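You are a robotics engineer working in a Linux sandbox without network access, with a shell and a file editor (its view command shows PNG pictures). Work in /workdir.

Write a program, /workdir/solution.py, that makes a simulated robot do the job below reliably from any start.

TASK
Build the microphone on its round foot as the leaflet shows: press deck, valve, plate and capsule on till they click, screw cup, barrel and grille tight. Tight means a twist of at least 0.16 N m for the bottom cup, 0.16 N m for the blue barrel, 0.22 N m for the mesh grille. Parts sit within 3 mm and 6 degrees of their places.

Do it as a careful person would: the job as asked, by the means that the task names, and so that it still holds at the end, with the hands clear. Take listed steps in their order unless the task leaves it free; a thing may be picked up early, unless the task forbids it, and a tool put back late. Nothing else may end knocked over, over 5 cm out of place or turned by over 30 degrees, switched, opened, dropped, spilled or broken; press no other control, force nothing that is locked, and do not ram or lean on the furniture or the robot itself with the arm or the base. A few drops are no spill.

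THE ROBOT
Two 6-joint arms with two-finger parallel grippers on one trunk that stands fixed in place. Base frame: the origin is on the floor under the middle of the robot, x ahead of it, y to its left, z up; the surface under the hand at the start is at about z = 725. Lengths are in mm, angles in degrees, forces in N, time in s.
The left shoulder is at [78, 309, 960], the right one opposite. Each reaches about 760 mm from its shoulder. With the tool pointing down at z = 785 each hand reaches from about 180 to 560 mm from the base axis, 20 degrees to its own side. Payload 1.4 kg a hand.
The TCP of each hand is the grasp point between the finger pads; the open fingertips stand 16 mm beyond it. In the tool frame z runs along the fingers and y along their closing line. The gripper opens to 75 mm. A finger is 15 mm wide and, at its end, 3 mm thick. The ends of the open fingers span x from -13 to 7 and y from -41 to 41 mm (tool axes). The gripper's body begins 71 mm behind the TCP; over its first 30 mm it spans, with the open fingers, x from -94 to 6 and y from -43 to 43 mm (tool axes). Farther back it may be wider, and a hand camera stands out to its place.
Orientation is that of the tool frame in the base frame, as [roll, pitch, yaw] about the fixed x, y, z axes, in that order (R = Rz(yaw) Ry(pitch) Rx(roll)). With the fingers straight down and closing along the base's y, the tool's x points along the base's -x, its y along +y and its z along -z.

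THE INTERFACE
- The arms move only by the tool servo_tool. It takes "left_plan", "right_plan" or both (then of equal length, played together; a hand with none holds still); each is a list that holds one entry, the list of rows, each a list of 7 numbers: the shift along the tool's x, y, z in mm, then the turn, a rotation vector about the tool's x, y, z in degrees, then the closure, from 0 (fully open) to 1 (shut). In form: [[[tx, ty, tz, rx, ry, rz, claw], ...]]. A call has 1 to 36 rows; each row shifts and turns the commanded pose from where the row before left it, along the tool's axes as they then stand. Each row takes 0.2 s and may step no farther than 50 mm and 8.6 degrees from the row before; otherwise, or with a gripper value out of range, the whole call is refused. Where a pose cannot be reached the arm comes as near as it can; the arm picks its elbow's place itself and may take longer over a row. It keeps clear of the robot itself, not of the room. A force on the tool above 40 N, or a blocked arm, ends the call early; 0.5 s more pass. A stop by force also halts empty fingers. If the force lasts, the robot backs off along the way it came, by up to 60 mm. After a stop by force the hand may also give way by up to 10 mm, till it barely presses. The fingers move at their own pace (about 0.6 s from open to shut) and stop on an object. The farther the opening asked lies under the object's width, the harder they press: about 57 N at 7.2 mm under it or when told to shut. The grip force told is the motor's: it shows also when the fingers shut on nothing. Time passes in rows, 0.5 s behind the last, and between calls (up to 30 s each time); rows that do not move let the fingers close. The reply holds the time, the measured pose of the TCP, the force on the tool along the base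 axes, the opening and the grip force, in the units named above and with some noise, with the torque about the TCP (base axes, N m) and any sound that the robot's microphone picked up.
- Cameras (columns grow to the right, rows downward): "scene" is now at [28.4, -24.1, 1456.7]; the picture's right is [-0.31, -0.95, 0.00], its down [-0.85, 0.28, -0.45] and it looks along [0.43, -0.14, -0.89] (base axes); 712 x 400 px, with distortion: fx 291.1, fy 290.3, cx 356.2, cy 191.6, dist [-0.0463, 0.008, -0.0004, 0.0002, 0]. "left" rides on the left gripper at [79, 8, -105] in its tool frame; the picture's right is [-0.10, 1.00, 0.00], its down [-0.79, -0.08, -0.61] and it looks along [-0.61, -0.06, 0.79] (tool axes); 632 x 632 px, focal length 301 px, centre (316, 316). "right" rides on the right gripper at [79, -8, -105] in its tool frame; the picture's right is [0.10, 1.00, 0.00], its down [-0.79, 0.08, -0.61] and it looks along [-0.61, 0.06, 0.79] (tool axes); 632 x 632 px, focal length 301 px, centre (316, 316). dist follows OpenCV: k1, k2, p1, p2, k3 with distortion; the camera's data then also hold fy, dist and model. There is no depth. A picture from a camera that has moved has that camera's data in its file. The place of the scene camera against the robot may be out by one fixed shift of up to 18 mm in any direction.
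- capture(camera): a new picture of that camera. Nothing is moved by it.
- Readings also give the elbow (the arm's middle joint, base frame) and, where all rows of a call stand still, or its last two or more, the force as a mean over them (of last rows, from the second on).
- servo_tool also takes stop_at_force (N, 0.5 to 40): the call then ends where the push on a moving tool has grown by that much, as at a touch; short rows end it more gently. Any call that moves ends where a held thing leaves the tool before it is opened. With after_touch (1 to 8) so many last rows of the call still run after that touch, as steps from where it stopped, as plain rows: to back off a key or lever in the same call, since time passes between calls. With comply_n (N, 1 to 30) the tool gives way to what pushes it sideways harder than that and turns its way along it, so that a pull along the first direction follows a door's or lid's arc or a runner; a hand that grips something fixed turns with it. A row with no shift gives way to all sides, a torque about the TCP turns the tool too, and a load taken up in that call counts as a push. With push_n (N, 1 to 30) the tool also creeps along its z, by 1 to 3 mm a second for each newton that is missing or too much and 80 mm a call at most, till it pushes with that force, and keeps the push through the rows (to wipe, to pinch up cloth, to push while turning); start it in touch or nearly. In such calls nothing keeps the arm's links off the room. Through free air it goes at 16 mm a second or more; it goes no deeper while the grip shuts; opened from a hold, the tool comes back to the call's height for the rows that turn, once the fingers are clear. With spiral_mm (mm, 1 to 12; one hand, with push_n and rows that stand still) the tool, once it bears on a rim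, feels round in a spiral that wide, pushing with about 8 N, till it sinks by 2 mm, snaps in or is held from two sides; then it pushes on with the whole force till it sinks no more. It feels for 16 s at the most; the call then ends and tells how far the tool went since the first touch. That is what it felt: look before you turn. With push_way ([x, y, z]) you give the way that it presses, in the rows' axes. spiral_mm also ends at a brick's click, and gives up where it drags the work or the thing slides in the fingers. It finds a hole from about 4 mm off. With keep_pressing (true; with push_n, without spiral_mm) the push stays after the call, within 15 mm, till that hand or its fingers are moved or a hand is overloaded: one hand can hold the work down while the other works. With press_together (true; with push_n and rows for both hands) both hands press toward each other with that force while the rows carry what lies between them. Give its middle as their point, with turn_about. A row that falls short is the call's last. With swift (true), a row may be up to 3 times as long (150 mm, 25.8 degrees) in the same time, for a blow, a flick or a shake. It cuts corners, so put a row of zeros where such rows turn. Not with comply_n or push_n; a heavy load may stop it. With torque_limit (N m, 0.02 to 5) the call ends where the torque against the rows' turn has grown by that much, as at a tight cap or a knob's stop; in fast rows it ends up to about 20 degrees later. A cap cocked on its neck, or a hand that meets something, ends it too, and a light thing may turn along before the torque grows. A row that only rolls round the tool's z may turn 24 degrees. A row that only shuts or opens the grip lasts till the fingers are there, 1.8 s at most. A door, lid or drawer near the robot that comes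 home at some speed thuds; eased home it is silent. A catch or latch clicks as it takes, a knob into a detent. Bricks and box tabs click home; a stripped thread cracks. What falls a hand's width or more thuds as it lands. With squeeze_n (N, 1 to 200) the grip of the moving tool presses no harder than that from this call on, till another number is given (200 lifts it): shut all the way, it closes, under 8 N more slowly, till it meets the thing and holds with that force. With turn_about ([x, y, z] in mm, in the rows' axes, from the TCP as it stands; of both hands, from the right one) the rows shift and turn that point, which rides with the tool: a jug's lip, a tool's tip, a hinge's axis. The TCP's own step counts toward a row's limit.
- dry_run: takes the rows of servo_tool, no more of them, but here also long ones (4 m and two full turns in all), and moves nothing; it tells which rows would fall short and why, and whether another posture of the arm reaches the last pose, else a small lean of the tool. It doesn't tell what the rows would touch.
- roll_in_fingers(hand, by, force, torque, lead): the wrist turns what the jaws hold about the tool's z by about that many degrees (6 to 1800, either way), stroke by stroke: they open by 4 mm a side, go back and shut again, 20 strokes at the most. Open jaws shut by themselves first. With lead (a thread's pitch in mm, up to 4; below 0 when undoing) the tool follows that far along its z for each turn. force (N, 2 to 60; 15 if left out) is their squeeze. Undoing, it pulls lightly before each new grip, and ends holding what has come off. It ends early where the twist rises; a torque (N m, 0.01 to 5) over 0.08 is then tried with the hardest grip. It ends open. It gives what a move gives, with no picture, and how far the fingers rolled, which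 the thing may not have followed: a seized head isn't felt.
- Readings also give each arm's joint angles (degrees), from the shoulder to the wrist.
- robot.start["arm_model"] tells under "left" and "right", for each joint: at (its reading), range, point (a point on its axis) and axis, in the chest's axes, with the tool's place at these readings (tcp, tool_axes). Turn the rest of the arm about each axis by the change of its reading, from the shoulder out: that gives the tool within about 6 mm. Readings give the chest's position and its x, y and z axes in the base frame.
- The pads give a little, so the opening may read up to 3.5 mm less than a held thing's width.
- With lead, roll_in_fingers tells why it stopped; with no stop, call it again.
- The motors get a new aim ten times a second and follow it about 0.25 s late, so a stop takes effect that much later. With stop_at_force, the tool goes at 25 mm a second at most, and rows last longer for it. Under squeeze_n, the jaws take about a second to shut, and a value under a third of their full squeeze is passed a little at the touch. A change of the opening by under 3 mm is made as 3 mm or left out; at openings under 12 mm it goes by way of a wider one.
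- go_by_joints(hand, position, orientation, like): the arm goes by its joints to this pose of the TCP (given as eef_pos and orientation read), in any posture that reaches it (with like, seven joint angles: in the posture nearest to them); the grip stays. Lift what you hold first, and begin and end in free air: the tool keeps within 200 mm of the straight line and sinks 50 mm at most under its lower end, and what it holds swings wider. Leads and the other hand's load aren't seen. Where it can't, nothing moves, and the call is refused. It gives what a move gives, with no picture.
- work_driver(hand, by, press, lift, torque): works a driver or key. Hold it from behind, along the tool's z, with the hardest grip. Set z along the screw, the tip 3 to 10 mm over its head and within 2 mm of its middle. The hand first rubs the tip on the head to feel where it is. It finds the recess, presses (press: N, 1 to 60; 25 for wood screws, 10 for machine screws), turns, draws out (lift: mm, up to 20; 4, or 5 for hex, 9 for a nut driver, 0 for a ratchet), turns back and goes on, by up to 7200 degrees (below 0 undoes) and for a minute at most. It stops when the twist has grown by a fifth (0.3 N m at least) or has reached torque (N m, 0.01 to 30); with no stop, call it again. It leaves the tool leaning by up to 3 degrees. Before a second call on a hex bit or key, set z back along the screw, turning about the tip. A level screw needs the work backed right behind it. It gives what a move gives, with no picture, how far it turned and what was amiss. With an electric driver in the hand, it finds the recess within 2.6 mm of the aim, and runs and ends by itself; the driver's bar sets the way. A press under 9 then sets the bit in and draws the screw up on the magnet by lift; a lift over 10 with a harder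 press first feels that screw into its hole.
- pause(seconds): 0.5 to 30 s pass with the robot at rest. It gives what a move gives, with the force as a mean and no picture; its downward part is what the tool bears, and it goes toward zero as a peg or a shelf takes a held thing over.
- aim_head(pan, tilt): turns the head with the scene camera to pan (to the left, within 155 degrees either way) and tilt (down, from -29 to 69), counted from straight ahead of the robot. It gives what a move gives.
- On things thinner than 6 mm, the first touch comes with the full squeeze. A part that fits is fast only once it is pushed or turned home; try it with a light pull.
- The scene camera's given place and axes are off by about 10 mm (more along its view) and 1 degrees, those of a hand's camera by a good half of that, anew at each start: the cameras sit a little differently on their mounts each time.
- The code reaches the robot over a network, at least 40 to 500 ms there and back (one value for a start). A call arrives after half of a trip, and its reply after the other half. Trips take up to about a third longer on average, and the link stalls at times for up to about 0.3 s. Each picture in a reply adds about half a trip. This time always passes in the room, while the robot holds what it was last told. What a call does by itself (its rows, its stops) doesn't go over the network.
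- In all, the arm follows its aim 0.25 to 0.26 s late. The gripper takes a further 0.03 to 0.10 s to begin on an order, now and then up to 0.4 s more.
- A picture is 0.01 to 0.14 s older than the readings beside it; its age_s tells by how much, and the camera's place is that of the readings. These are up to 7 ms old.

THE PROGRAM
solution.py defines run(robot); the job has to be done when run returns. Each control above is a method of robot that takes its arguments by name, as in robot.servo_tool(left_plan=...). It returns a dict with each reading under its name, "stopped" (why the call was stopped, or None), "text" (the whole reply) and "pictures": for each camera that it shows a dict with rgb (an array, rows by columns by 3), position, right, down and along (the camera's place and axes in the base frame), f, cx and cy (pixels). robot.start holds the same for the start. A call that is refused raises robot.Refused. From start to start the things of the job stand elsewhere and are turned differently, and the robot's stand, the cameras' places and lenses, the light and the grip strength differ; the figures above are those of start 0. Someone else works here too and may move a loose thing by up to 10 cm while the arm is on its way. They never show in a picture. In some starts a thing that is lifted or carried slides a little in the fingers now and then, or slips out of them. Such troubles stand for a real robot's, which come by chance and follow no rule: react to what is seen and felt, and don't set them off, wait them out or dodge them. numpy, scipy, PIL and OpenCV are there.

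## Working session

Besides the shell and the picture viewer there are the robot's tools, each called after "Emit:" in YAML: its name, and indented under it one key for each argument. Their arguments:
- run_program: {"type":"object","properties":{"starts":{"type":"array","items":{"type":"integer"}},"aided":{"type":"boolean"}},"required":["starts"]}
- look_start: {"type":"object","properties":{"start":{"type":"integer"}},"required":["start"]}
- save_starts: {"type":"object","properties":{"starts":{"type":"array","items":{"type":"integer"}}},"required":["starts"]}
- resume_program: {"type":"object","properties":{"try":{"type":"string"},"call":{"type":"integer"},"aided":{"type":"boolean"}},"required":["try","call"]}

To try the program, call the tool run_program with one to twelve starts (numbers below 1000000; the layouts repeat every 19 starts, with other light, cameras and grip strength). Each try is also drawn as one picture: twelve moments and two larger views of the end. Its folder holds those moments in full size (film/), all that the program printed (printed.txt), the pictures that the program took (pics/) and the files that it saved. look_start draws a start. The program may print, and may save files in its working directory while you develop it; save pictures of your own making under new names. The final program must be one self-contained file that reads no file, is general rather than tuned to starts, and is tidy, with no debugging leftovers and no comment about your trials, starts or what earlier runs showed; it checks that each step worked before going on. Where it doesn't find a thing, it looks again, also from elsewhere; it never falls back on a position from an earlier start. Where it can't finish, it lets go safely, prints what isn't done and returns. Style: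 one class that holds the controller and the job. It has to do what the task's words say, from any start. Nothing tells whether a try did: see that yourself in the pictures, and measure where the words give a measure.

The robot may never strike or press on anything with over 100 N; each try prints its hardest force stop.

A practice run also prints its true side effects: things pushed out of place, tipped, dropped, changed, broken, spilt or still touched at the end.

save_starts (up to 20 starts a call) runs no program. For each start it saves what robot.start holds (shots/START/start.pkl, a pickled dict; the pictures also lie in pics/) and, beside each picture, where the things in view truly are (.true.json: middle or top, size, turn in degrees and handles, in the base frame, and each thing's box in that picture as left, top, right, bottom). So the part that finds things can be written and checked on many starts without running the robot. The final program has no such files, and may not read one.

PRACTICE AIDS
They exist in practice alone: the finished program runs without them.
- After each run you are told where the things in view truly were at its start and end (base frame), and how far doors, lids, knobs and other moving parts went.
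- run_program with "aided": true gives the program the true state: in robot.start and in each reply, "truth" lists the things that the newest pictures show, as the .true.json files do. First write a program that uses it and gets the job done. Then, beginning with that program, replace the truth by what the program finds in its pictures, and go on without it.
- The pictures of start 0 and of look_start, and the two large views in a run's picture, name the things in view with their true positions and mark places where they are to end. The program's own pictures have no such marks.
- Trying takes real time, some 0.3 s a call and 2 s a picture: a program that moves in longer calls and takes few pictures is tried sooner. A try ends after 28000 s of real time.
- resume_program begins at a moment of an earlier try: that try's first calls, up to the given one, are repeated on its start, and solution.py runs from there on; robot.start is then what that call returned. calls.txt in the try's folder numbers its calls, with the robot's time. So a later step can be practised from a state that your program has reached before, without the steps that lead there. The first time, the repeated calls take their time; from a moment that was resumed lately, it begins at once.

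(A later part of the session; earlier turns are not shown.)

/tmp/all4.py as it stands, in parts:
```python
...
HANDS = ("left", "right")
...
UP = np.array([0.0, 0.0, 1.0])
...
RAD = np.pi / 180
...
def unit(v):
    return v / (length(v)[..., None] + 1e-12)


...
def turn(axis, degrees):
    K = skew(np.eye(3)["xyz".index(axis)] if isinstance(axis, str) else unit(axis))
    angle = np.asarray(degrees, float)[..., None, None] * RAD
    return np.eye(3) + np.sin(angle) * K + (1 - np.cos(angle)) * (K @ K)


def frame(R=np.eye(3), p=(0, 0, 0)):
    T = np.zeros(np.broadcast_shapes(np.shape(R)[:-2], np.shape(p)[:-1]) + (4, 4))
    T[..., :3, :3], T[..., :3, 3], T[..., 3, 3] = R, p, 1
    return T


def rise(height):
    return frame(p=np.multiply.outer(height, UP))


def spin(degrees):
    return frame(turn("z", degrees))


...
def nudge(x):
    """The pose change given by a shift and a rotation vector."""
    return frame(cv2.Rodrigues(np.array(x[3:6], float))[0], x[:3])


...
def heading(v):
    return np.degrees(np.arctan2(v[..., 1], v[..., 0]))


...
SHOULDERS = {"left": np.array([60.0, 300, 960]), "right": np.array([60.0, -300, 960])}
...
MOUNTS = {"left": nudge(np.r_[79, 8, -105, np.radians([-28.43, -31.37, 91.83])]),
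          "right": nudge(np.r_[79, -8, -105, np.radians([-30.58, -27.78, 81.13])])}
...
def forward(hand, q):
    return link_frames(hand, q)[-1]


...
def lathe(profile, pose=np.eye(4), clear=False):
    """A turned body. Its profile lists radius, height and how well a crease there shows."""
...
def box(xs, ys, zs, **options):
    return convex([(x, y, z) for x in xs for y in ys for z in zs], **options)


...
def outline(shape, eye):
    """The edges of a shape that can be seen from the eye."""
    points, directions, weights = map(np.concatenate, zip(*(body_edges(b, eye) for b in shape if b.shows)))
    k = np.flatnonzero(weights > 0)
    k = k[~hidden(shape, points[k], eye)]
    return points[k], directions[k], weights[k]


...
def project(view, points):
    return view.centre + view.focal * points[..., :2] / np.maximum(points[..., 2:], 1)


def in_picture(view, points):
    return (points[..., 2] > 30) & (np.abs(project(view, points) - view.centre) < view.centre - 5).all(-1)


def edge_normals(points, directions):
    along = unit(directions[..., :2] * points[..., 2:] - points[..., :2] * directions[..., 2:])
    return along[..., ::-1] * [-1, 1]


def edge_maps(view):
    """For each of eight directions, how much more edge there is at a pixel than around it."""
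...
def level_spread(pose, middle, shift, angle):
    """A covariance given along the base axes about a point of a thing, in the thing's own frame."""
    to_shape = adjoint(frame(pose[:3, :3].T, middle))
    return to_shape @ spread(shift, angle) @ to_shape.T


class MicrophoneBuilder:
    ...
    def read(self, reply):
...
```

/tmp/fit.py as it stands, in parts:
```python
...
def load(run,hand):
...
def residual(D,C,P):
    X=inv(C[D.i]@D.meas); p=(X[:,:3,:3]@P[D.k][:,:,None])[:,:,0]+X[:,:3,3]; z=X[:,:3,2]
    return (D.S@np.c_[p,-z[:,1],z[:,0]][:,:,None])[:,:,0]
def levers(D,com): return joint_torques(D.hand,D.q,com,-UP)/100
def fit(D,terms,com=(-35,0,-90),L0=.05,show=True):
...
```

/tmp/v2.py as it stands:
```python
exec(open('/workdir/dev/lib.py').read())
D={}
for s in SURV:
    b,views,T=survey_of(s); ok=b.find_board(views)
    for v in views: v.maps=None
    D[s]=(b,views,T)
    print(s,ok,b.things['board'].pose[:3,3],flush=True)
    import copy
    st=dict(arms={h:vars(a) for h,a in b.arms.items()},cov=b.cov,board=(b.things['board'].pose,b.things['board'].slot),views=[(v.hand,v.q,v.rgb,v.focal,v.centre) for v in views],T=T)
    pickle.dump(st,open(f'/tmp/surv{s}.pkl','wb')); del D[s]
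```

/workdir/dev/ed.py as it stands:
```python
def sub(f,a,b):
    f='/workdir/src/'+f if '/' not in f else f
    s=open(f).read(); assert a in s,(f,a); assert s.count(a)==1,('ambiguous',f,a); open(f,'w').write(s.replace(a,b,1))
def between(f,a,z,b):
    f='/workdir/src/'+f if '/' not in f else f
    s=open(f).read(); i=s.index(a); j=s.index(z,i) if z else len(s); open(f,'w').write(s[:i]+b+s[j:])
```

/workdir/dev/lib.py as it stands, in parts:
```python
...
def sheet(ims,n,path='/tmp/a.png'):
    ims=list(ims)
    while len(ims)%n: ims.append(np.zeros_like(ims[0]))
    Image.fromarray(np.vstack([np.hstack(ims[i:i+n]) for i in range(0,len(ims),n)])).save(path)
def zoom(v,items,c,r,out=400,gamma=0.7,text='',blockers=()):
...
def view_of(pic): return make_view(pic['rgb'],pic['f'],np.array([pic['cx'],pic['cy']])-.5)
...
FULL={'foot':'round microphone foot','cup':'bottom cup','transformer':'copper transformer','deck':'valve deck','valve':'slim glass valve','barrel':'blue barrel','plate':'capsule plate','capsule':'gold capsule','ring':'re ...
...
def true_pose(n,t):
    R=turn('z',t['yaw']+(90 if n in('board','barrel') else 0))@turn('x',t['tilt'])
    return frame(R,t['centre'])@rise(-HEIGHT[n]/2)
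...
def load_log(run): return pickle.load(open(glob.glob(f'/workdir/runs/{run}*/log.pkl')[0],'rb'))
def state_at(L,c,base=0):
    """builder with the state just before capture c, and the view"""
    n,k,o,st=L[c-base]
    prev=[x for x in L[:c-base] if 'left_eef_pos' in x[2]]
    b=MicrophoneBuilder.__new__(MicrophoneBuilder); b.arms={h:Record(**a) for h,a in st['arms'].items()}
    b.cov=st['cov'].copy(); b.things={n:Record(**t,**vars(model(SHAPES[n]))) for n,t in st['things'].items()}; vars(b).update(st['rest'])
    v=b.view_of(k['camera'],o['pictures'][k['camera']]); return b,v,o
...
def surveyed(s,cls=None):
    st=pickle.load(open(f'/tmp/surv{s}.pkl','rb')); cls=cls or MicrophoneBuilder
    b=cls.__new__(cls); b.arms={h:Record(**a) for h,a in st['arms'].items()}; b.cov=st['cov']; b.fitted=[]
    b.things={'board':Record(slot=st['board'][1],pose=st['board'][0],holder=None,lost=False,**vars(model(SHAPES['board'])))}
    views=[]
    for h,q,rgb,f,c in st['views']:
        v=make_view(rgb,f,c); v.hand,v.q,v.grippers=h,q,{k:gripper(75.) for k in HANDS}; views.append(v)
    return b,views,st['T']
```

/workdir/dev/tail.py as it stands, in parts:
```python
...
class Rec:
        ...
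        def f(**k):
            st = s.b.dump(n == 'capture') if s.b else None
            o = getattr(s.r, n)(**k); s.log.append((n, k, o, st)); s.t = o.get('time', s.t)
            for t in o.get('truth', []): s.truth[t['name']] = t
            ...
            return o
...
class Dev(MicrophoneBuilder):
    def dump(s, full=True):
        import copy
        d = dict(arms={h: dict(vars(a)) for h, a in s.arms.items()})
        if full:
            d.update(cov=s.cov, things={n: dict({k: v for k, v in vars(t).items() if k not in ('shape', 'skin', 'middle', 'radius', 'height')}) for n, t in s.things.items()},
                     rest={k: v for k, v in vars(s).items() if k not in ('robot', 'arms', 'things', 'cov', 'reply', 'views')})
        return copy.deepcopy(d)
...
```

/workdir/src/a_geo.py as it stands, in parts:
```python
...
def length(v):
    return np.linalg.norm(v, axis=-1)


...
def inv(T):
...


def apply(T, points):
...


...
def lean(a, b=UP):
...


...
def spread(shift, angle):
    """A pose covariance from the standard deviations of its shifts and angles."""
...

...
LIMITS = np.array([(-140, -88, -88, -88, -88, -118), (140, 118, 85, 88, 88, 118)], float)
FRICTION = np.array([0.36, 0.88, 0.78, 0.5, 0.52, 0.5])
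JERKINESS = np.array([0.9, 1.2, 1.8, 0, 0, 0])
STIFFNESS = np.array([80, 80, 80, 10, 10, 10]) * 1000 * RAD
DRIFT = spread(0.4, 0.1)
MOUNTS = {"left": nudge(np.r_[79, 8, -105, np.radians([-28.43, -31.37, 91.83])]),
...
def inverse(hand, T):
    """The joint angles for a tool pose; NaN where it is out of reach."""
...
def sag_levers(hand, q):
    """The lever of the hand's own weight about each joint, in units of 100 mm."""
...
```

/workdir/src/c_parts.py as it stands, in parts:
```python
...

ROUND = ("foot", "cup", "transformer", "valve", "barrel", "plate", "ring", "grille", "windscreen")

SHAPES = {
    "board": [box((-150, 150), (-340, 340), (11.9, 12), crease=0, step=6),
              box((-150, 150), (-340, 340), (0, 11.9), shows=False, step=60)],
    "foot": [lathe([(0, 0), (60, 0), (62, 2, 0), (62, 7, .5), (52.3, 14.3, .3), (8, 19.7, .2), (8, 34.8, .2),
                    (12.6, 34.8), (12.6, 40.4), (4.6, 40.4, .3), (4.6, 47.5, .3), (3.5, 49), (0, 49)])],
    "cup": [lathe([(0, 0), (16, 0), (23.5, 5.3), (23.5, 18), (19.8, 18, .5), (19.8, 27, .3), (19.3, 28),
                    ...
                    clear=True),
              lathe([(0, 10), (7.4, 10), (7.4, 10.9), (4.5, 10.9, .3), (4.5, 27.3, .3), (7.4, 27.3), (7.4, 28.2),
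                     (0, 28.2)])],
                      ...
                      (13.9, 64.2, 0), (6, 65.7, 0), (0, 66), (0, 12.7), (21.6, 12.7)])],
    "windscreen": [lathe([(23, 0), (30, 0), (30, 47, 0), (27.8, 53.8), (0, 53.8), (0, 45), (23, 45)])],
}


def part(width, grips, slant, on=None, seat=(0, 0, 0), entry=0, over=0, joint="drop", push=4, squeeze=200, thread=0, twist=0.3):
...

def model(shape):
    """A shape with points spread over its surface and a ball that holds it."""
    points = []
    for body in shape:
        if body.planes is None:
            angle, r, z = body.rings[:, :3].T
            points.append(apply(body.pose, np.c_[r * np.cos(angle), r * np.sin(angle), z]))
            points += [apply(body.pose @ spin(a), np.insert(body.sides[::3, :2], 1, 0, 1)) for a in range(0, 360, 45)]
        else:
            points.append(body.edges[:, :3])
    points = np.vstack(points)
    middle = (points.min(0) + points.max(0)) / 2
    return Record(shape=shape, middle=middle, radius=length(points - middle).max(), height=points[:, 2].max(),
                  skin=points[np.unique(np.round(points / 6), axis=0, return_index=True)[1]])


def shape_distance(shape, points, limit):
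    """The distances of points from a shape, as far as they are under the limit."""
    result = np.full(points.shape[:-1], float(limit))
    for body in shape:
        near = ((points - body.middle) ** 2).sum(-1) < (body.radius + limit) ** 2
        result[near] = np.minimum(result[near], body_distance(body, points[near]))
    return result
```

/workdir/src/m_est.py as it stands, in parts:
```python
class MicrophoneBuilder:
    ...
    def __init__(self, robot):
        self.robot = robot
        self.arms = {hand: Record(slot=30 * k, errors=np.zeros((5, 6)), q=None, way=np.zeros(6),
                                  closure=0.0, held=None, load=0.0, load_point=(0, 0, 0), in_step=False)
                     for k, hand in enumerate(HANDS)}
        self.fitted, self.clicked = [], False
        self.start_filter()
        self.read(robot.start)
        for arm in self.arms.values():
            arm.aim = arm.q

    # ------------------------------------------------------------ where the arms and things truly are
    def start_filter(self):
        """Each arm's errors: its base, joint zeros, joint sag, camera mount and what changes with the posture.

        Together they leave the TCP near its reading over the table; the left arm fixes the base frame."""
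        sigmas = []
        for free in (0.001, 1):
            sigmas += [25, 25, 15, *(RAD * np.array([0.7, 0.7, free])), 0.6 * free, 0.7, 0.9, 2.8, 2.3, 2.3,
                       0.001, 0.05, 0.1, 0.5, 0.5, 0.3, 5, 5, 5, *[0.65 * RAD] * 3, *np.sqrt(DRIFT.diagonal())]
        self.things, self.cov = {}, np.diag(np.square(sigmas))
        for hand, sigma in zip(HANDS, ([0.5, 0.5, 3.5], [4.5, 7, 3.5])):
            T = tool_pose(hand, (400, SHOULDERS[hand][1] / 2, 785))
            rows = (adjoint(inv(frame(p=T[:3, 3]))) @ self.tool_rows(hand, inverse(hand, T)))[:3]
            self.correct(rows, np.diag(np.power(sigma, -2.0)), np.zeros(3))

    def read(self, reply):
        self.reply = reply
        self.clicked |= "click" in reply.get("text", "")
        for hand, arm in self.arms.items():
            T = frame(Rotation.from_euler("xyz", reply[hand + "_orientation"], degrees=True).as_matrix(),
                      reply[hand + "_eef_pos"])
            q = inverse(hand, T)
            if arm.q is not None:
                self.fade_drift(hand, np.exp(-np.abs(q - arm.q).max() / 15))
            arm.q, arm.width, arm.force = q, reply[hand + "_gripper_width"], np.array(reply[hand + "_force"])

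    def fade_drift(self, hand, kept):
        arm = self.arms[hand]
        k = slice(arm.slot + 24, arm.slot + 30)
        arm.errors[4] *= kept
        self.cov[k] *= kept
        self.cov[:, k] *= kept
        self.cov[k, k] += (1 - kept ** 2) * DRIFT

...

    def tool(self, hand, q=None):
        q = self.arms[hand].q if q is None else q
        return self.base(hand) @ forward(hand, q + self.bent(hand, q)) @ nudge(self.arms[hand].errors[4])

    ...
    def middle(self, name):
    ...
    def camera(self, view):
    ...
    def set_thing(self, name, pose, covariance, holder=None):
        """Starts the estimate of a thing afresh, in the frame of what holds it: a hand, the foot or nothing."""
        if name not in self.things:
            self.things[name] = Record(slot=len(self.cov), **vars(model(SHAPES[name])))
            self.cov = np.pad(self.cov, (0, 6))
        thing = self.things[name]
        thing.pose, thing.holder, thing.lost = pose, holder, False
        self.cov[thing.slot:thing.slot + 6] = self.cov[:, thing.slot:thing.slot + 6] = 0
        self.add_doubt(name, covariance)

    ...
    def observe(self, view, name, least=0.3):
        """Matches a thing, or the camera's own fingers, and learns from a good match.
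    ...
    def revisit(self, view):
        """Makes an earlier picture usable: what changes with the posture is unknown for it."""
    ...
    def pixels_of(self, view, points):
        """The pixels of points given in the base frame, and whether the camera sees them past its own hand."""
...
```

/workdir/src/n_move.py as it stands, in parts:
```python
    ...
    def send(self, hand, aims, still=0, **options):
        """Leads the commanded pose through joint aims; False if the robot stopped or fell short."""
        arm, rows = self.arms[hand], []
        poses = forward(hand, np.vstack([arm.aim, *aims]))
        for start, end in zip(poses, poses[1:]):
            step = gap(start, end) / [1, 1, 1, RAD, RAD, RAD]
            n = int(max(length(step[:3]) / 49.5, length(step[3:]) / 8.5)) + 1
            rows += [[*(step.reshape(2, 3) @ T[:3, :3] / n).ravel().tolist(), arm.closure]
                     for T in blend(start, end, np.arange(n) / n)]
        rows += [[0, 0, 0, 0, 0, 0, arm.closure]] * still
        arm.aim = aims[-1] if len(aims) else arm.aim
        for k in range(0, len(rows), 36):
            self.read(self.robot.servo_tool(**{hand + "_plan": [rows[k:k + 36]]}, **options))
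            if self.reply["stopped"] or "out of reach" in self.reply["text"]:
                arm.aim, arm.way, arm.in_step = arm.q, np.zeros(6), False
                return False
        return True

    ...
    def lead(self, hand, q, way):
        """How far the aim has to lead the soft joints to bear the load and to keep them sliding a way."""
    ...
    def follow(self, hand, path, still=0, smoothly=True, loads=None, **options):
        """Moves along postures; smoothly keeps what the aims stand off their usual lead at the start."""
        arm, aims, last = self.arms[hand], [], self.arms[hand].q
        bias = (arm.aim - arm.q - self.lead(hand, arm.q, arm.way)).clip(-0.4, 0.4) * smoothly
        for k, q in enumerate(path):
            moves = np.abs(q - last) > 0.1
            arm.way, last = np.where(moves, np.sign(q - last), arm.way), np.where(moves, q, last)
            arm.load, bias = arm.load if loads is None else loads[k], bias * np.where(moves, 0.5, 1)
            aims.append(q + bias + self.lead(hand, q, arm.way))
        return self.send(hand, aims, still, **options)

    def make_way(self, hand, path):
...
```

View /tmp/a.png

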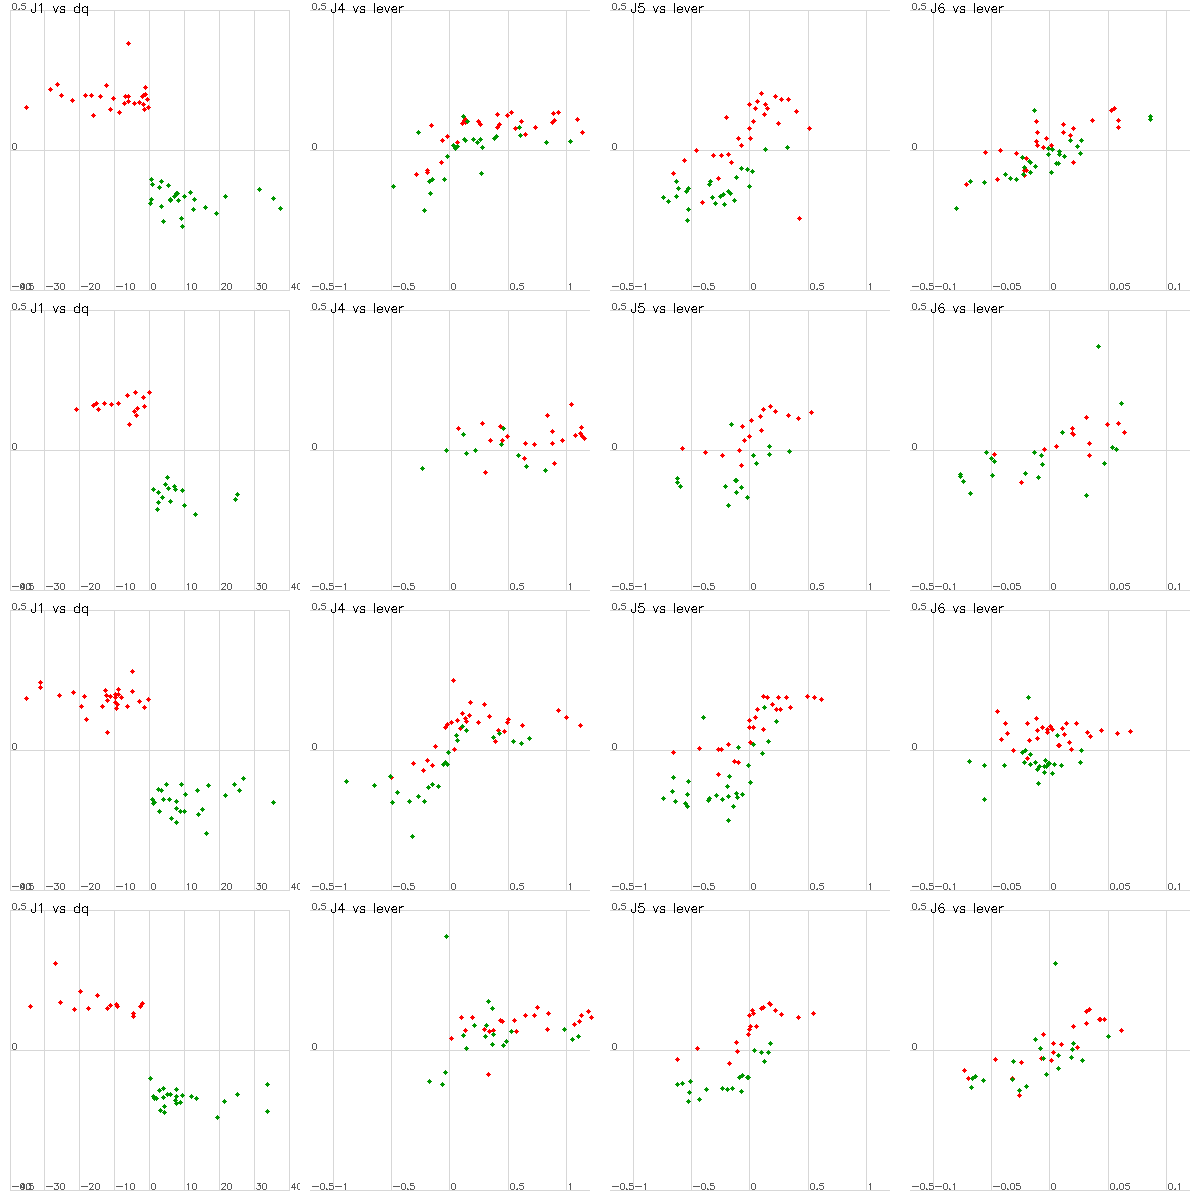

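```bash
cd /workdir; cat > /tmp/fit3.py <<'E'
exec(open('/tmp/fit.py').read().split("if __name__")[0])
DS=[]
for run in ('016_start3','016_start8','015_start8','015_start5','015_start0','015_start11'):
  L=load_log(run)
  for h in HANDS:
    D=load(run,h)
    if len(D.i)<25: continue
    D.run=run; D.d=np.array([L[c][3]['arms'][h]['aim']-L[c][3]['arms'][h]['q'] for c in D.c]); D.Lv=levers(D,(-35,0,-90))
    # linearise about the plain fit
    cost,x,r=fit(D,['zero','sag','way'],show=0)
    e=x[12:18]+D.Lv*x[18:24]+D.way*x[24:30]; P=D.P+x[-D.P.size:].reshape(-1,3)
    def cam(d=0,b=0,m=0): return frame(p=SHOULDERS[D.hand])@nudge(x[:6]+b)@frame(p=-SHOULDERS[D.hand])@forward(D.hand,D.q+e+d)@MOUNTS[D.hand]@nudge(x[6:12]+m)
    r0=residual(D,cam(),P); I=np.eye(6); s=np.array([.1,.1,.1,1e-4,1e-4,1e-4])
    D.J=np.stack([(residual(D,cam(I[j]*.01),P)-r0)/.01 for j in range(6)],-1)
    B=np.stack([(residual(D,cam(b=I[j]*s),P)-r0)/s[j] for j in range(6)]+[(residual(D,cam(m=I[j]*s),P)-r0)/s[j] for j in range(6)]+[(residual(D,cam(),P+.1*np.eye(P.size)[j].reshape(-1,3))-r0)/.1 for j in range(P.size)],-1)
    D.B=B; D.sB=np.r_[25,25,15,np.array([.7,.7,1])*RAD,5,5,5,[.65*RAD]*3,[.35]*P.size]
    D.r0=r0-B@np.r_[x[:12],x[-P.size:]]-(D.J@e[D.i][:,:,None])[:,:,0]; D.w=1/np.sqrt(1+r/12)
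    DS.append(D); print(run,h,len(D.q),len(D.i),'d*way',(D.d*D.way).mean(0),(D.d*D.way).std(0),flush=True)
pickle.dump(DS,open('/tmp/DS.pkl','wb'))
E
python /tmp/fit3.py; cat > /tmp/fit4.py <<'E'
exec(open('/workdir/dev/lib.py').read())
from scipy.optimize import least_squares
DS=pickle.load(open('/tmp/DS.pkl','rb'))
def solve(D,fixed,feats):
    A=np.concatenate([D.B*D.sB]+[D.J*(f*np.array(s))[D.i][:,None,:] for f,s in feats],-1)*D.w[:,None,None]
    y=(D.r0+(D.J@fixed[D.i][:,:,None])[:,:,0])*D.w[:,None]; A=A.reshape(-1,A.shape[-1]); y=y.ravel()
    u=-np.linalg.solve(A.T@A+np.eye(A.shape[1]),A.T@y); return np.r_[y+A@u,u]
base=lambda D:[(np.ones_like(D.q),[.6,.7,.9,2.8,2.3,2.3]),(D.Lv,[.001,.05,.1,.5,.5,.3])]
def test(name,f,p0,extra=lambda D:[]):
    g=lambda p:np.concatenate([solve(D,f(D,p),base(D)+extra(D)) for D in DS])
    p=least_squares(g,p0,max_nfev=15).x if len(p0) else p0
    print(f'{name:26s}',[int((solve(D,f(D,p),base(D)+extra(D))**2).sum()) for D in DS],int((g(p)**2).sum()),p,flush=True); return p
if __name__=='__main__':
    test('none',lambda D,p:0*D.q,[])
    test('way',lambda D,p:D.way*p,np.zeros(6))
    test('d',lambda D,p:D.d*p,np.zeros(6))
    test('tanh d',lambda D,p:np.tanh(D.d/p[6])*p[:6],np.r_[np.zeros(6),.1])
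    test('way+tanh d',lambda D,p:np.tanh(D.d/.1)*p[:6]+D.way*p[6:],np.zeros(12))
    W=np.array([0,0,0,1,1,1])
    test('way+back',lambda D,p:D.way*p[:6]+W*p[6]*np.tanh(D.Lv/p[7]),np.r_[np.zeros(6),.1,.1])
    test('way+back(way)',lambda D,p:D.way*p[:6]+W*p[6]*np.tanh((D.Lv-p[8]*D.way)/p[7]),np.r_[np.zeros(6),.1,.1,.05])
    test('way+back+sin',lambda D,p:D.way*p[:6]+W*p[6]*np.tanh(D.Lv/p[7])+np.sin(D.q*RAD)*p[8:],np.r_[np.zeros(6),.1,.1,np.zeros(6)])
    test('way+back +lin free',lambda D,p:D.way*p[:6]+W*p[6]*np.tanh(D.Lv/p[7]),np.r_[np.zeros(6),.1,.1],lambda D:[(D.q*RAD,[.3]*6)])
    test('way+back +sin2 free',lambda D,p:D.way*p[:6]+W*p[6]*np.tanh(D.Lv/p[7]),np.r_[np.zeros(6),.1,.1],lambda D:[(np.sin(2*D.q*RAD),[.15]*6),(np.cos(2*D.q*RAD),[.15]*6)])
    test('way+back +way free',lambda D,p:D.way*p[:6]+W*p[6]*np.tanh(D.Lv/p[7]),np.r_[np.zeros(6),.1,.1],lambda D:[(D.way,[.03]*6)])
E
python /tmp/fit4.py
```

```text
016_start3 left 55 155 d*way [0.33 1.29 0.81 0.82 0.86 0.5 ] [0.1  0.37 0.34 0.39 0.21 0.17]
016_start3 right 33 95 d*way [0.32 1.56 0.8  1.14 0.77 0.64] [0.09 0.3  0.64 0.45 0.21 0.13]
016_start8 left 55 186 d*way [0.34 1.36 0.9  0.77 0.83 0.69] [0.08 0.4  0.7  0.39 0.23 0.15]
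016_start8 right 41 151 d*way [0.33 1.45 0.63 0.89 0.75 0.71] [0.1  0.58 0.87 0.62 0.21 0.2 ]
015_start8 right 35 76 d*way [0.1  0.64 0.41 0.54 0.96 0.54] [0.17 0.43 0.33 0.53 0.4  0.14]
015_start5 left 13 25 d*way [0.33 1.1  0.81 0.64 0.36 0.51] [0.16 0.32 0.43 0.38 0.19 0.2 ]
015_start5 right 31 109 d*way [0.29 0.75 0.05 0.86 0.75 0.27] [0.2  0.41 0.47 0.39 0.58 0.35]
015_start0 right 22 46 d*way [0.16 0.35 0.4  1.24 1.08 0.47] [0.16 0.62 0.31 0.66 0.48 0.15]
015_start11 right 17 49 d*way [0.25 0.72 0.62 0.74 0.87 0.38] [0.16 0.47 0.47 0.27 0.32 0.2 ]
none                       [2399, 2541, 3579, 3224, 217, 213, 350, 345, 320] 13192 []
way                        [741, 479, 899, 570, 167, 78, 316, 314, 145] 3714 [-0.17 -0.06 -0.02 -0.04 -0.07 -0.06]
d                          [869, 566, 1095, 780, 139, 148, 232, 364, 165] 4362 [-0.47 -0.04 -0.02 -0.03 -0.1  -0.07]
tanh d                     [749, 483, 910, 655, 135, 123, 303, 346, 127] 3835 [-0.18 -0.06 -0.02 -0.04 -0.08 -0.06  0.16]
way+tanh d                 [729, 474, 900, 570, 148, 89, 289, 318, 140] 3660 [-0.06  0.01  0.01 -0.02  0.   -0.02 -0.11 -0.07 -0.03 -0.02 -0.07 -0.04]
way+back                   [618, 464, 684, 506, 166, 82, 322, 305, 148] 3299 [-0.17 -0.06 -0.02 -0.04 -0.07 -0.05  0.12  0.14]
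way+back(way)              [615, 459, 661, 496, 167, 83, 312, 306, 149] 3251 [-0.17 -0.06 -0.02 -0.03 -0.05 -0.01  0.11  0.13  0.05]
way+back+sin               [599, 444, 668, 506, 163, 80, 318, 303, 147] 3231 [-0.17 -0.06 -0.02 -0.04 -0.07 -0.05  0.11  0.13  0.02  0.14 -0.07  0.07  0.19  0.02]
way+back +lin free         [591, 422, 673, 482, 160, 75, 298, 287, 145] 3138 [-0.17 -0.06 -0.02 -0.04 -0.07 -0.05  0.11  0.13]
way+back +sin2 free        [594, 410, 658, 462, 156, 75, 251, 285, 143] 3037 [-0.17 -0.06 -0.02 -0.03 -0.07 -0.04  0.11  0.13]
way+back +way free         [615, 419, 669, 468, 159, 79, 265, 301, 148] 3126 [-0.17 -0.05 -0.02 -0.04 -0.06 -0.05  0.11  0.13]
```

```bash
cd /workdir; cat > /tmp/e1.py <<'E'
exec(open('/workdir/dev/ed.py').read())
sub('a_geo.py',"FRICTION = np.array([0.36, 0.88, 0.78, 0.5, 0.52, 0.5])\n","BACKLASH = np.array([0.17, 0.06, 0.02, 0.04, 0.07, 0.05])\nFRICTION = np.array([0.36, 0.88, 0.78, 0.5, 0.52, 0.5]) + BACKLASH\nSAG = np.array([0, 0.04, 0.06, 0.35, 0.35, 0])\n")
sub('a_geo.py',"DRIFT = spread(0.4, 0.1)","DRIFT = spread(0.5, 0.12)")
sub('m_est.py',"errors=np.zeros((5, 6)), q=None, way=np.zeros(6),","errors=np.zeros((5, 6)), q=np.zeros(6), motors=np.zeros(6), way=np.zeros(6),")
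sub('m_est.py',"            arm.aim = arm.q\n","            arm.aim = arm.motors\n")
sub('m_est.py','"click" in reply.get("text", "")','"snap" in reply.get("heard", "") or "click" in reply.get("heard", "")')
between('m_est.py',"            q = inverse(hand, T)\n            if arm.q is not None","    def fade_drift",'''            motors = inverse(hand, T)
            self.fade_drift(hand, np.exp(-np.abs(motors - arm.motors).max() / 15))
            arm.motors, arm.q = motors, arm.q.clip(motors - BACKLASH, motors + BACKLASH)
            arm.width, arm.force = reply[hand + "_gripper_width"], np.array(reply[hand + "_force"])

''')
sub('m_est.py',"0.001, 0.05, 0.1, 0.5, 0.5, 0.3,","0.001, 0.05, 0.1, 0.3, 0.3, 0.3,")
between('m_est.py',"        arm = self.arms[hand]\n        return arm.errors[1] +","    def tool(",'''        arm = self.arms[hand]
        levers = sag_levers(hand, q) * (1 + max(arm.load, 0) / 10)
        return arm.errors[1] + (SAG + arm.errors[2]) * levers + 0.12 * np.tanh(levers / 0.14) * [0, 0, 0, 1, 1, 1]

''')
sub('n_move.py',"arm.aim, arm.way, arm.in_step = arm.q, np.zeros(6), False","arm.aim, arm.way, arm.in_step = arm.motors, np.zeros(6), False")
sub('n_move.py',"""            aims.append(q + bias + self.lead(hand, q, arm.way))
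""","""            aims.append(q + bias + self.lead(hand, q, arm.way))
            arm.q = np.where(np.abs(q - path[-1]) > 0.7, q, arm.q)
""")
E
python /tmp/e1.py; cat >> dev/lib.py <<'E'
def survey_of(s,cls=None):
    f=sorted(glob.glob(f'/workdir/runs/0[01][0-9]_start{s}/log.pkl')); f=[x for x in f if x.split('/')[-2][:3] in('008','009','010','014')][0]
    L=pickle.load(open(f,'rb'))
    class R: start=L[0][2]
    b=(cls or MicrophoneBuilder)(R); views=[]; T={}
    for n,k,o,st in L:
        for t in o.get('truth',[]): T[t['name']]=t
        if n=='capture': views.append(b.view_of(k['camera'],o['pictures'][k['camera']]))
        else: b.read(o)
        if len(views)==8: break
    return b,views,{n:T[f] for n,f in FULL.items() if f in T}
SURV=list(range(16))+[17]
E
python /tmp/v2.py >/dev/null; cat > /tmp/v6.py <<'E'
exec(open('/workdir/dev/lib.py').read())
ims=[]
for run in ('016_start8','016_start3'):
  L=load_log(run)
  for name,off in (('card',(0,0,-20)),('cup',(0,-75,-10))):
    c=[]
    for i,(n,k,o,st) in enumerate(L):
        if n=='capture' and i>20:
            b,v,o=state_at(L,i); P=b.middle(name)+off; p=apply(inv(b.camera(v)),P); ok=b.pixels_of(v,P+np.array([(0,0,0),(22,0,0),(-22,0,0),(0,22,0),(0,-22,0.)]))[1].all()
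            if ok: c.append((length(p)+3*lean(p),i,zoom(v,[],project(v,p),40*v.focal/p[2],400,text=str(i))))
    ims+=[x[2] for x in sorted(c,key=lambda x:x[0])[:4:2]]
sheet(ims,4)
E
python /tmp/v6.py
```

```text
(no output)
```

View /tmp/a.png

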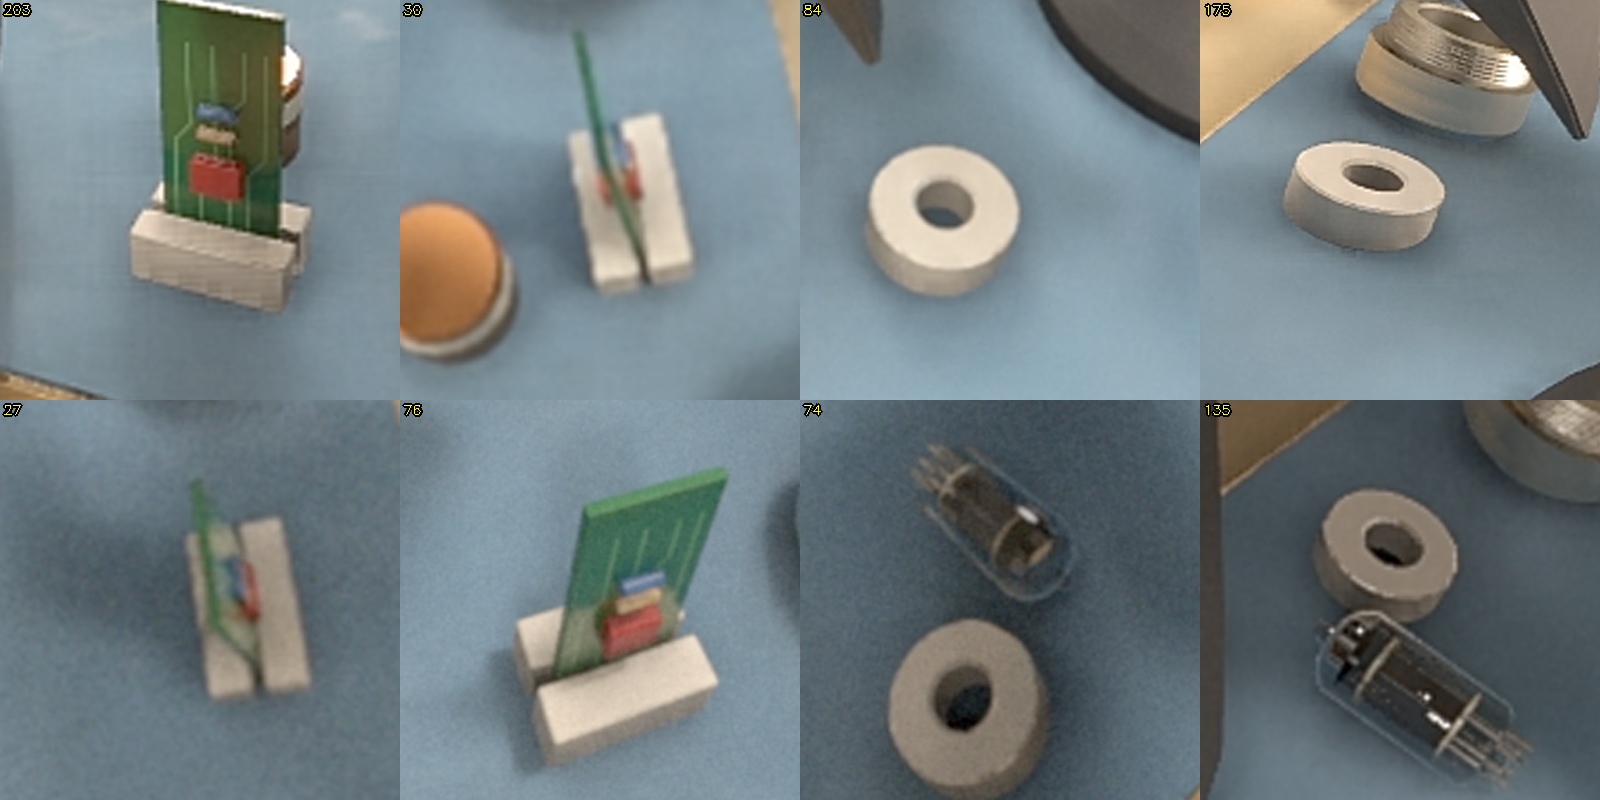

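```bash
cd /workdir; cat > /tmp/e2.py <<'E'
exec(open('/workdir/dev/ed.py').read())
sub('c_parts.py','"ring", "grille", "windscreen")','"ring", "grille", "windscreen", "stand")')
sub('c_parts.py','''(0, 45), (23, 45)])],
''','''(0, 45), (23, 45)])],
    "rack": [box((-16, 16), (s * 1.1, s * 9.1), (0, 12)) for s in (-1, 1)],
    "stand": [lathe([(5.3, 0), (14, 0), (14, 8), (5.3, 8)])],
''')
between('c_parts.py','''              lathe([(0, 10), (7.4, 10)''','''    "card"''','''              lathe([(0, 10), (7.2, 10), (7.2, 10.9), (5, 10.9, .3), (5, 27.3, .3), (7.2, 27.3), (7.2, 28.2), (0, 28.2)]),
              lathe([(0, 31), (5.9, 31), (5.9, 34.5), (0, 34.5)]),
              *(lathe([(0, 0), (r, 0, 0), (r, 10, 0), (0, 10)], clear=True) for r in (1.5, 3.2, 4.7))],
''')
E
python /tmp/e2.py; cat > src/e_search.py <<'E'


# ---------------------------------------------------------------- searching pictures for things

# How far a thing may be turned about its x axis from upright when it rests on a flat top.
RESTS = {"foot": [0], "ring": [0], "rack": [0], "stand": [0], "card": [0], "capsule": [98], "valve": [0, 90, 90],
         "barrel": [0, 90, 90, 90], "grille": [0, 90, 90, 90]}


@lru_cache(maxsize=None)
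def templates(name):
    """Outline points, their directions and surface points of a thing, for every 10 degrees of slope and 15 of heading."""
    thing, table = model(SHAPES[name]), np.zeros((19, 24, 3, 48, 3))
    shares = (np.arange(48) + 0.5) / 48
    for i, j in np.ndindex(table.shape[:2]):
        if j and name in ROUND:
            table[i, j] = table[i, 0] @ turn("z", 15 * j).T
            continue
        eye = thing.middle + 280 * turn("z", 15 * j) @ turn("y", 10 * i + 0.5) @ UP
        points, directions, weights = outline(thing.shape, eye)
        k = np.searchsorted(np.cumsum(weights), shares * weights.sum())
        faces = thing.middle + 0.8 * (points[k] - thing.middle) if name != "ring" else points[k]
        table[i, j] = points[k], directions[k], faces
    return table.astype(np.float32)


def prepare_search(view, blur):
    """The view's edge maps, blurred for a search, and how many edges there are round each pixel."""
    view.soft = np.array([cv2.GaussianBlur(m, (0, 0), blur) for m in edge_maps(view)]) * np.hypot(1, blur / 1.6)
    view.busy = cv2.blur((edge_maps(view).max(0) > 0.2) * view.open.astype(np.float32), (41, 41))


def template_scores(view, name, poses, middle):
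    """The summed edge strength under a thing's outline at many poses in the camera's frame, and the points counted."""
    totals = np.zeros((2, len(poses)))
    centres = apply(poses, middle)
    k = np.flatnonzero(in_picture(view, centres))
    poses = poses[k].astype(np.float32)
    eyes = -(centres[k, None] @ poses[:, :3, :3])[:, 0]
    edges = templates(name)[np.round(lean(eyes) / 10).astype(int), np.round(heading(eyes) / 15).astype(int) % 24]
    points = apply(poses, edges[:, 0])
    normals = edge_normals(points, edges[:, 1] @ np.swapaxes(poses[:, :3, :3], 1, 2))
    way = np.round(np.arctan2(normals[..., 1], normals[..., 0]) * 8 / np.pi).astype(int) % 8
    u, v = np.moveaxis(np.clip(project(view, points) + 0.5, 0, 2 * view.centre).astype(int), -1, 0)
    counted = view.open[v, u] * np.minimum(1, (280 / length(centres[k, None])) ** 3) / 48
    totals[:, k] = (view.soft[way, v, u] * counted).sum(1), counted.sum(1)
    return totals
E
cat > src/m_find.py <<'E'

    def cover(self, view, shape, pose):
        """Leaves what a shape covers in a view out of searches."""
        seen = inv(self.camera(view)) @ pose
        for body in shape:
            points = apply(seen, body_points(body))
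            pixels = project(view, points[points[:, 2] > 10]).clip(-3000, 3000).astype(np.int32)
            if len(pixels) > 2:
                cv2.fillConvexPoly(view.open, cv2.convexHull(pixels), 0)
                cv2.polylines(view.open, [cv2.convexHull(pixels)], True, 0, 5)

    def at_rest(self, name, states):
        """Poses on the table or board from x, y, heading, tilt, roll and the tip over the board's edge; and which straddle it."""
        thing, board = model_of(name), self.pose("board")
        x, y, yaw, tilt, roll, tip = states.T
        local = apply(inv(board), np.c_[x, y, 0 * x])[:, :2]
        outward = np.where(np.abs(local[:, 0]) - 150 > np.abs(local[:, 1]) - 340, 90 - 90 * np.sign(local[:, 0]),
                           90 * np.sign(local[:, 1])) + heading(board[:3, 0])
        straddling = np.abs((np.abs(local) - [150, 340]).max(1)) < thing.radius
        R = turn("z", outward) @ turn("y", tip.clip(0) * straddling) @ turn("z", yaw - outward) @ turn("x", tilt) @ turn("z", roll)
        poses = frame(R, np.c_[x, y, 0 * x] - R @ thing.middle)
        skin = apply(inv(board) @ poses, thing.hull)
        floor = 12 * (1 - (np.abs(skin[..., :2]) - [150, 340]).max(-1) / 2).clip(0, 1)
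        return rise((floor - skin[..., 2]).max(1)) @ poses, straddling

    def candidates(self, name, views, spots):
        """The likeliest resting pose of a thing near the spots, by rounds of random tries; with its score."""
        random, thing = np.random.default_rng(0), model_of(name)
        backs = [inv(self.camera(view)) for view in views]
        busy, seen = np.zeros(len(spots)), np.zeros(len(spots))
        for view, back in zip(views, backs):
            prepare_search(view, 2.5)
            points = apply(back, spots)
            u, v = np.clip(project(view, points), 0, 2 * view.centre).astype(int).T
            busy, seen = busy + np.log(view.busy[v, u] + 0.01) * view.open[v, u], seen + view.open[v, u]
        odds = np.exp(2 * (busy - 4.6 * 0.2) / (seen + 0.2))
        n = 24000
        states = np.c_[spots[random.choice(len(spots), n, p=odds / odds.sum()), :2] + random.uniform(-3, 3, (n, 2)),
                       random.uniform(0, 360, n), random.choice(RESTS.get(name, [0]), n), np.zeros(n), random.uniform(-45, 45, n)]
        for stage, size in enumerate((4, 3, 2, 1.5, 1, 0.7, 0)):
            if stage == 3:
                for view in views:
                    prepare_search(view, 1)
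            poses, straddling = self.at_rest(name, states)
            total, counted = sum(template_scores(view, name, back @ poses, thing.middle) for view, back in zip(views, backs))
            scores = total / (counted + 0.3) - 0.015 * (straddling & (states[:, 5] > 0))
            if not size:
                return poses[scores.argmax()], straddling[scores.argmax()], scores.max()
            order = np.argsort(-scores)
            cells = np.round(states[order][:, :4] / [12, 12, 60, 30]) * [1, 1, 1, 1]
            best = states[order[np.sort(np.unique(cells, axis=0, return_index=True)[1])[:160 // 2 ** stage + 3]]]
            tries = best + random.normal(0, size, (int(2500 / len(best)), *best.shape)) * [1, 1, 70 / thing.radius, 0, 0, 70 / thing.radius]
            states = np.r_[best, tries.reshape(-1, 6)]

    def find(self, name, views, spots):
        for view in views:
            view.open = np.pad(np.ones((2 * view.centre - 9).astype(int)[::-1], np.uint8), 5)
            for hand in HANDS:
                self.cover(view, view.grippers[hand], self.tool(hand, view.q[hand]))
            for other, thing in self.things.items():
                if other not in (name, "board") and not thing.lost:
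                    self.cover(view, thing.shape, self.pose(other))
        pose, straddling, score = self.candidates(name, views, spots)
        firm = pose[2, 2] > 0.99 and not straddling
        self.set_thing(name, pose, level_spread(pose, model_of(name).middle, [2, 2, 0.4 if firm else 1.5], [0.5, 0.5, 4] if firm else 4))
        return score
E
cat > /tmp/e3.py <<'E'
exec(open('/workdir/dev/ed.py').read())
between('c_parts.py','def model(shape):','def shape_distance','''def body_points(body):
    """Points spread over a body's surface."""
    if body.planes is not None:
        return body.edges[:, :3]
    angle, r, z = body.rings[:, :3].T
    sides = apply(spin(np.arange(0, 360, 45)), np.insert(body.sides[::3, :2], 1, 0, 1))
    return apply(body.pose, np.vstack([np.c_[r * np.cos(angle), r * np.sin(angle), z], *sides]))


@lru_cache(maxsize=None)
def model_of(name):
    """A thing's shape, points on its surface and on its hull, and a ball that holds it."""
    points = np.vstack([body_points(body) for body in SHAPES[name]])
    middle = (points.min(0) + points.max(0)) / 2
    ways = unit(np.random.default_rng(0).normal(size=(150, 3)))
    skin = points[np.unique(np.round(points / 6), axis=0, return_index=True)[1]]
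    return Record(shape=SHAPES[name], middle=middle, radius=length(points - middle).max(), height=points[:, 2].max(),
                  skin=skin, hull=np.r_[points[np.unique((points @ ways.T).argmax(0))], skin[::len(skin) // 60 + 1]])


''')
sub('m_est.py','vars(model(SHAPES[name]))','vars(model_of(name))')
sub('e_search.py','model(SHAPES[name])','model_of(name)')
E
python /tmp/e3.py; sed -i "s/vars(model(SHAPES\[n\]))/vars(model_of(n))/; s/vars(model(SHAPES\['board'\]))/vars(model_of('board'))/" dev/lib.py dev/tail.py; sed -i "s/('shape', 'skin', 'middle', 'radius', 'height')/('shape', 'skin', 'hull', 'middle', 'radius', 'height')/" dev/tail.py
cat > /tmp/d1.py <<'E'
exec(open('/workdir/dev/lib.py').read())
ORDER='foot barrel grille windscreen cup ring deck plate rack card transformer stand capsule valve'.split()
for s in map(int,sys.argv[1:]):
    b,views,T=surveyed(s); t0=time.time(); B=b.pose('board'); off=B[:3,3]-true_pose('board',T['board'])[:3,3]
    spots=np.mgrid[200:730:6,-375:376:6,748:749].reshape(3,-1).T+[0,B[1,3],0]
    out=[]; ims=[]
    for n in ORDER:
        sc=b.find(n,views,spots); sc2=[]
        for v in sorted(views,key=lambda v:length(b.middle(n)-b.camera(v)[:3,3]))[:4]:
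            r=b.observe(b.revisit(v),n)
            if r is not None: sc2.append((v.last.score,v))
        e=length(b.middle(n)-off-T[n]['centre']) if n in T else -1
        out.append(f"{n[:5]} {sc:.2f}"+(f" E{e:.0f}" if e>4 else '')+(f" T{lean(b.pose(n)[:3,2]):.0f}/{T[n]['tilt']}" if n in T and abs(lean(b.pose(n)[:3,2])-T[n]['tilt'])>6 else ''))
        v=max(sc2,key=lambda x:x[0])[1] if sc2 else views[0]; back=inv(b.camera(v)); p=apply(back,b.middle(n))
        ims.append(zoom(v,[(SHAPES[n],back@b.pose(n))],project(v,p),(b.things[n].radius+6)*v.focal/p[2],130,text=f'{s} {n[:5]}'))
    print(s,'%.0fs'%(time.time()-t0),' | '.join(out),flush=True); pickle.dump(ims,open(f'/tmp/ims{s}.pkl','wb'))
E
OMP_NUM_THREADS=1 python /tmp/d1.py 0 3 & OMP_NUM_THREADS=1 python /tmp/d1.py 7 12; wait
```

```text
0 82s foot 0.20 | barre 0.09 E395 T46/90 | grill 0.16 E439 T42/90 | winds 0.19 E366 T43/0 | cup 0.16 | ring 0.20 | deck 0.21 | plate 0.25 | rack 0.23 | card 0.14 E549 | trans 0.32 | stand 0.33 | capsu 0.23 | valve 0.11 E4
7 87s foot 0.22 | barre 0.10 E478 T39/85 | grill 0.15 E489 T41/90 | winds 0.19 E554 T43/13 | cup 0.16 E4 | ring 0.23 | deck 0.19 | plate 0.19 | rack 0.21 | card 0.20 E4 | trans 0.32 | stand 0.35 | capsu 0.23 | valve 0.11
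3 80s foot 0.13 E5 | barre 0.10 E718 | grill 0.17 E539 T90/0 | winds 0.20 E366 T45/0 | cup 0.11 E6 | ring 0.22 | deck 0.14 E5 | plate 0.13 E4 | rack 0.20 | card 0.20 E123 | trans 0.27 E5 | stand 0.30 | capsu 0.23 | valve 0.10 E426 T0/91
12 84s foot 0.22 | barre 0.10 E569 T1/90 | grill 0.12 E563 T39/90 | winds 0.17 E4 | cup 0.18 | ring 0.14 E293 T38/0 | deck 0.21 | plate 0.25 | rack 0.18 | card 0.21 | trans 0.28 | stand 0.17 | capsu 0.19 | valve 0.09 E486 T90/0
```

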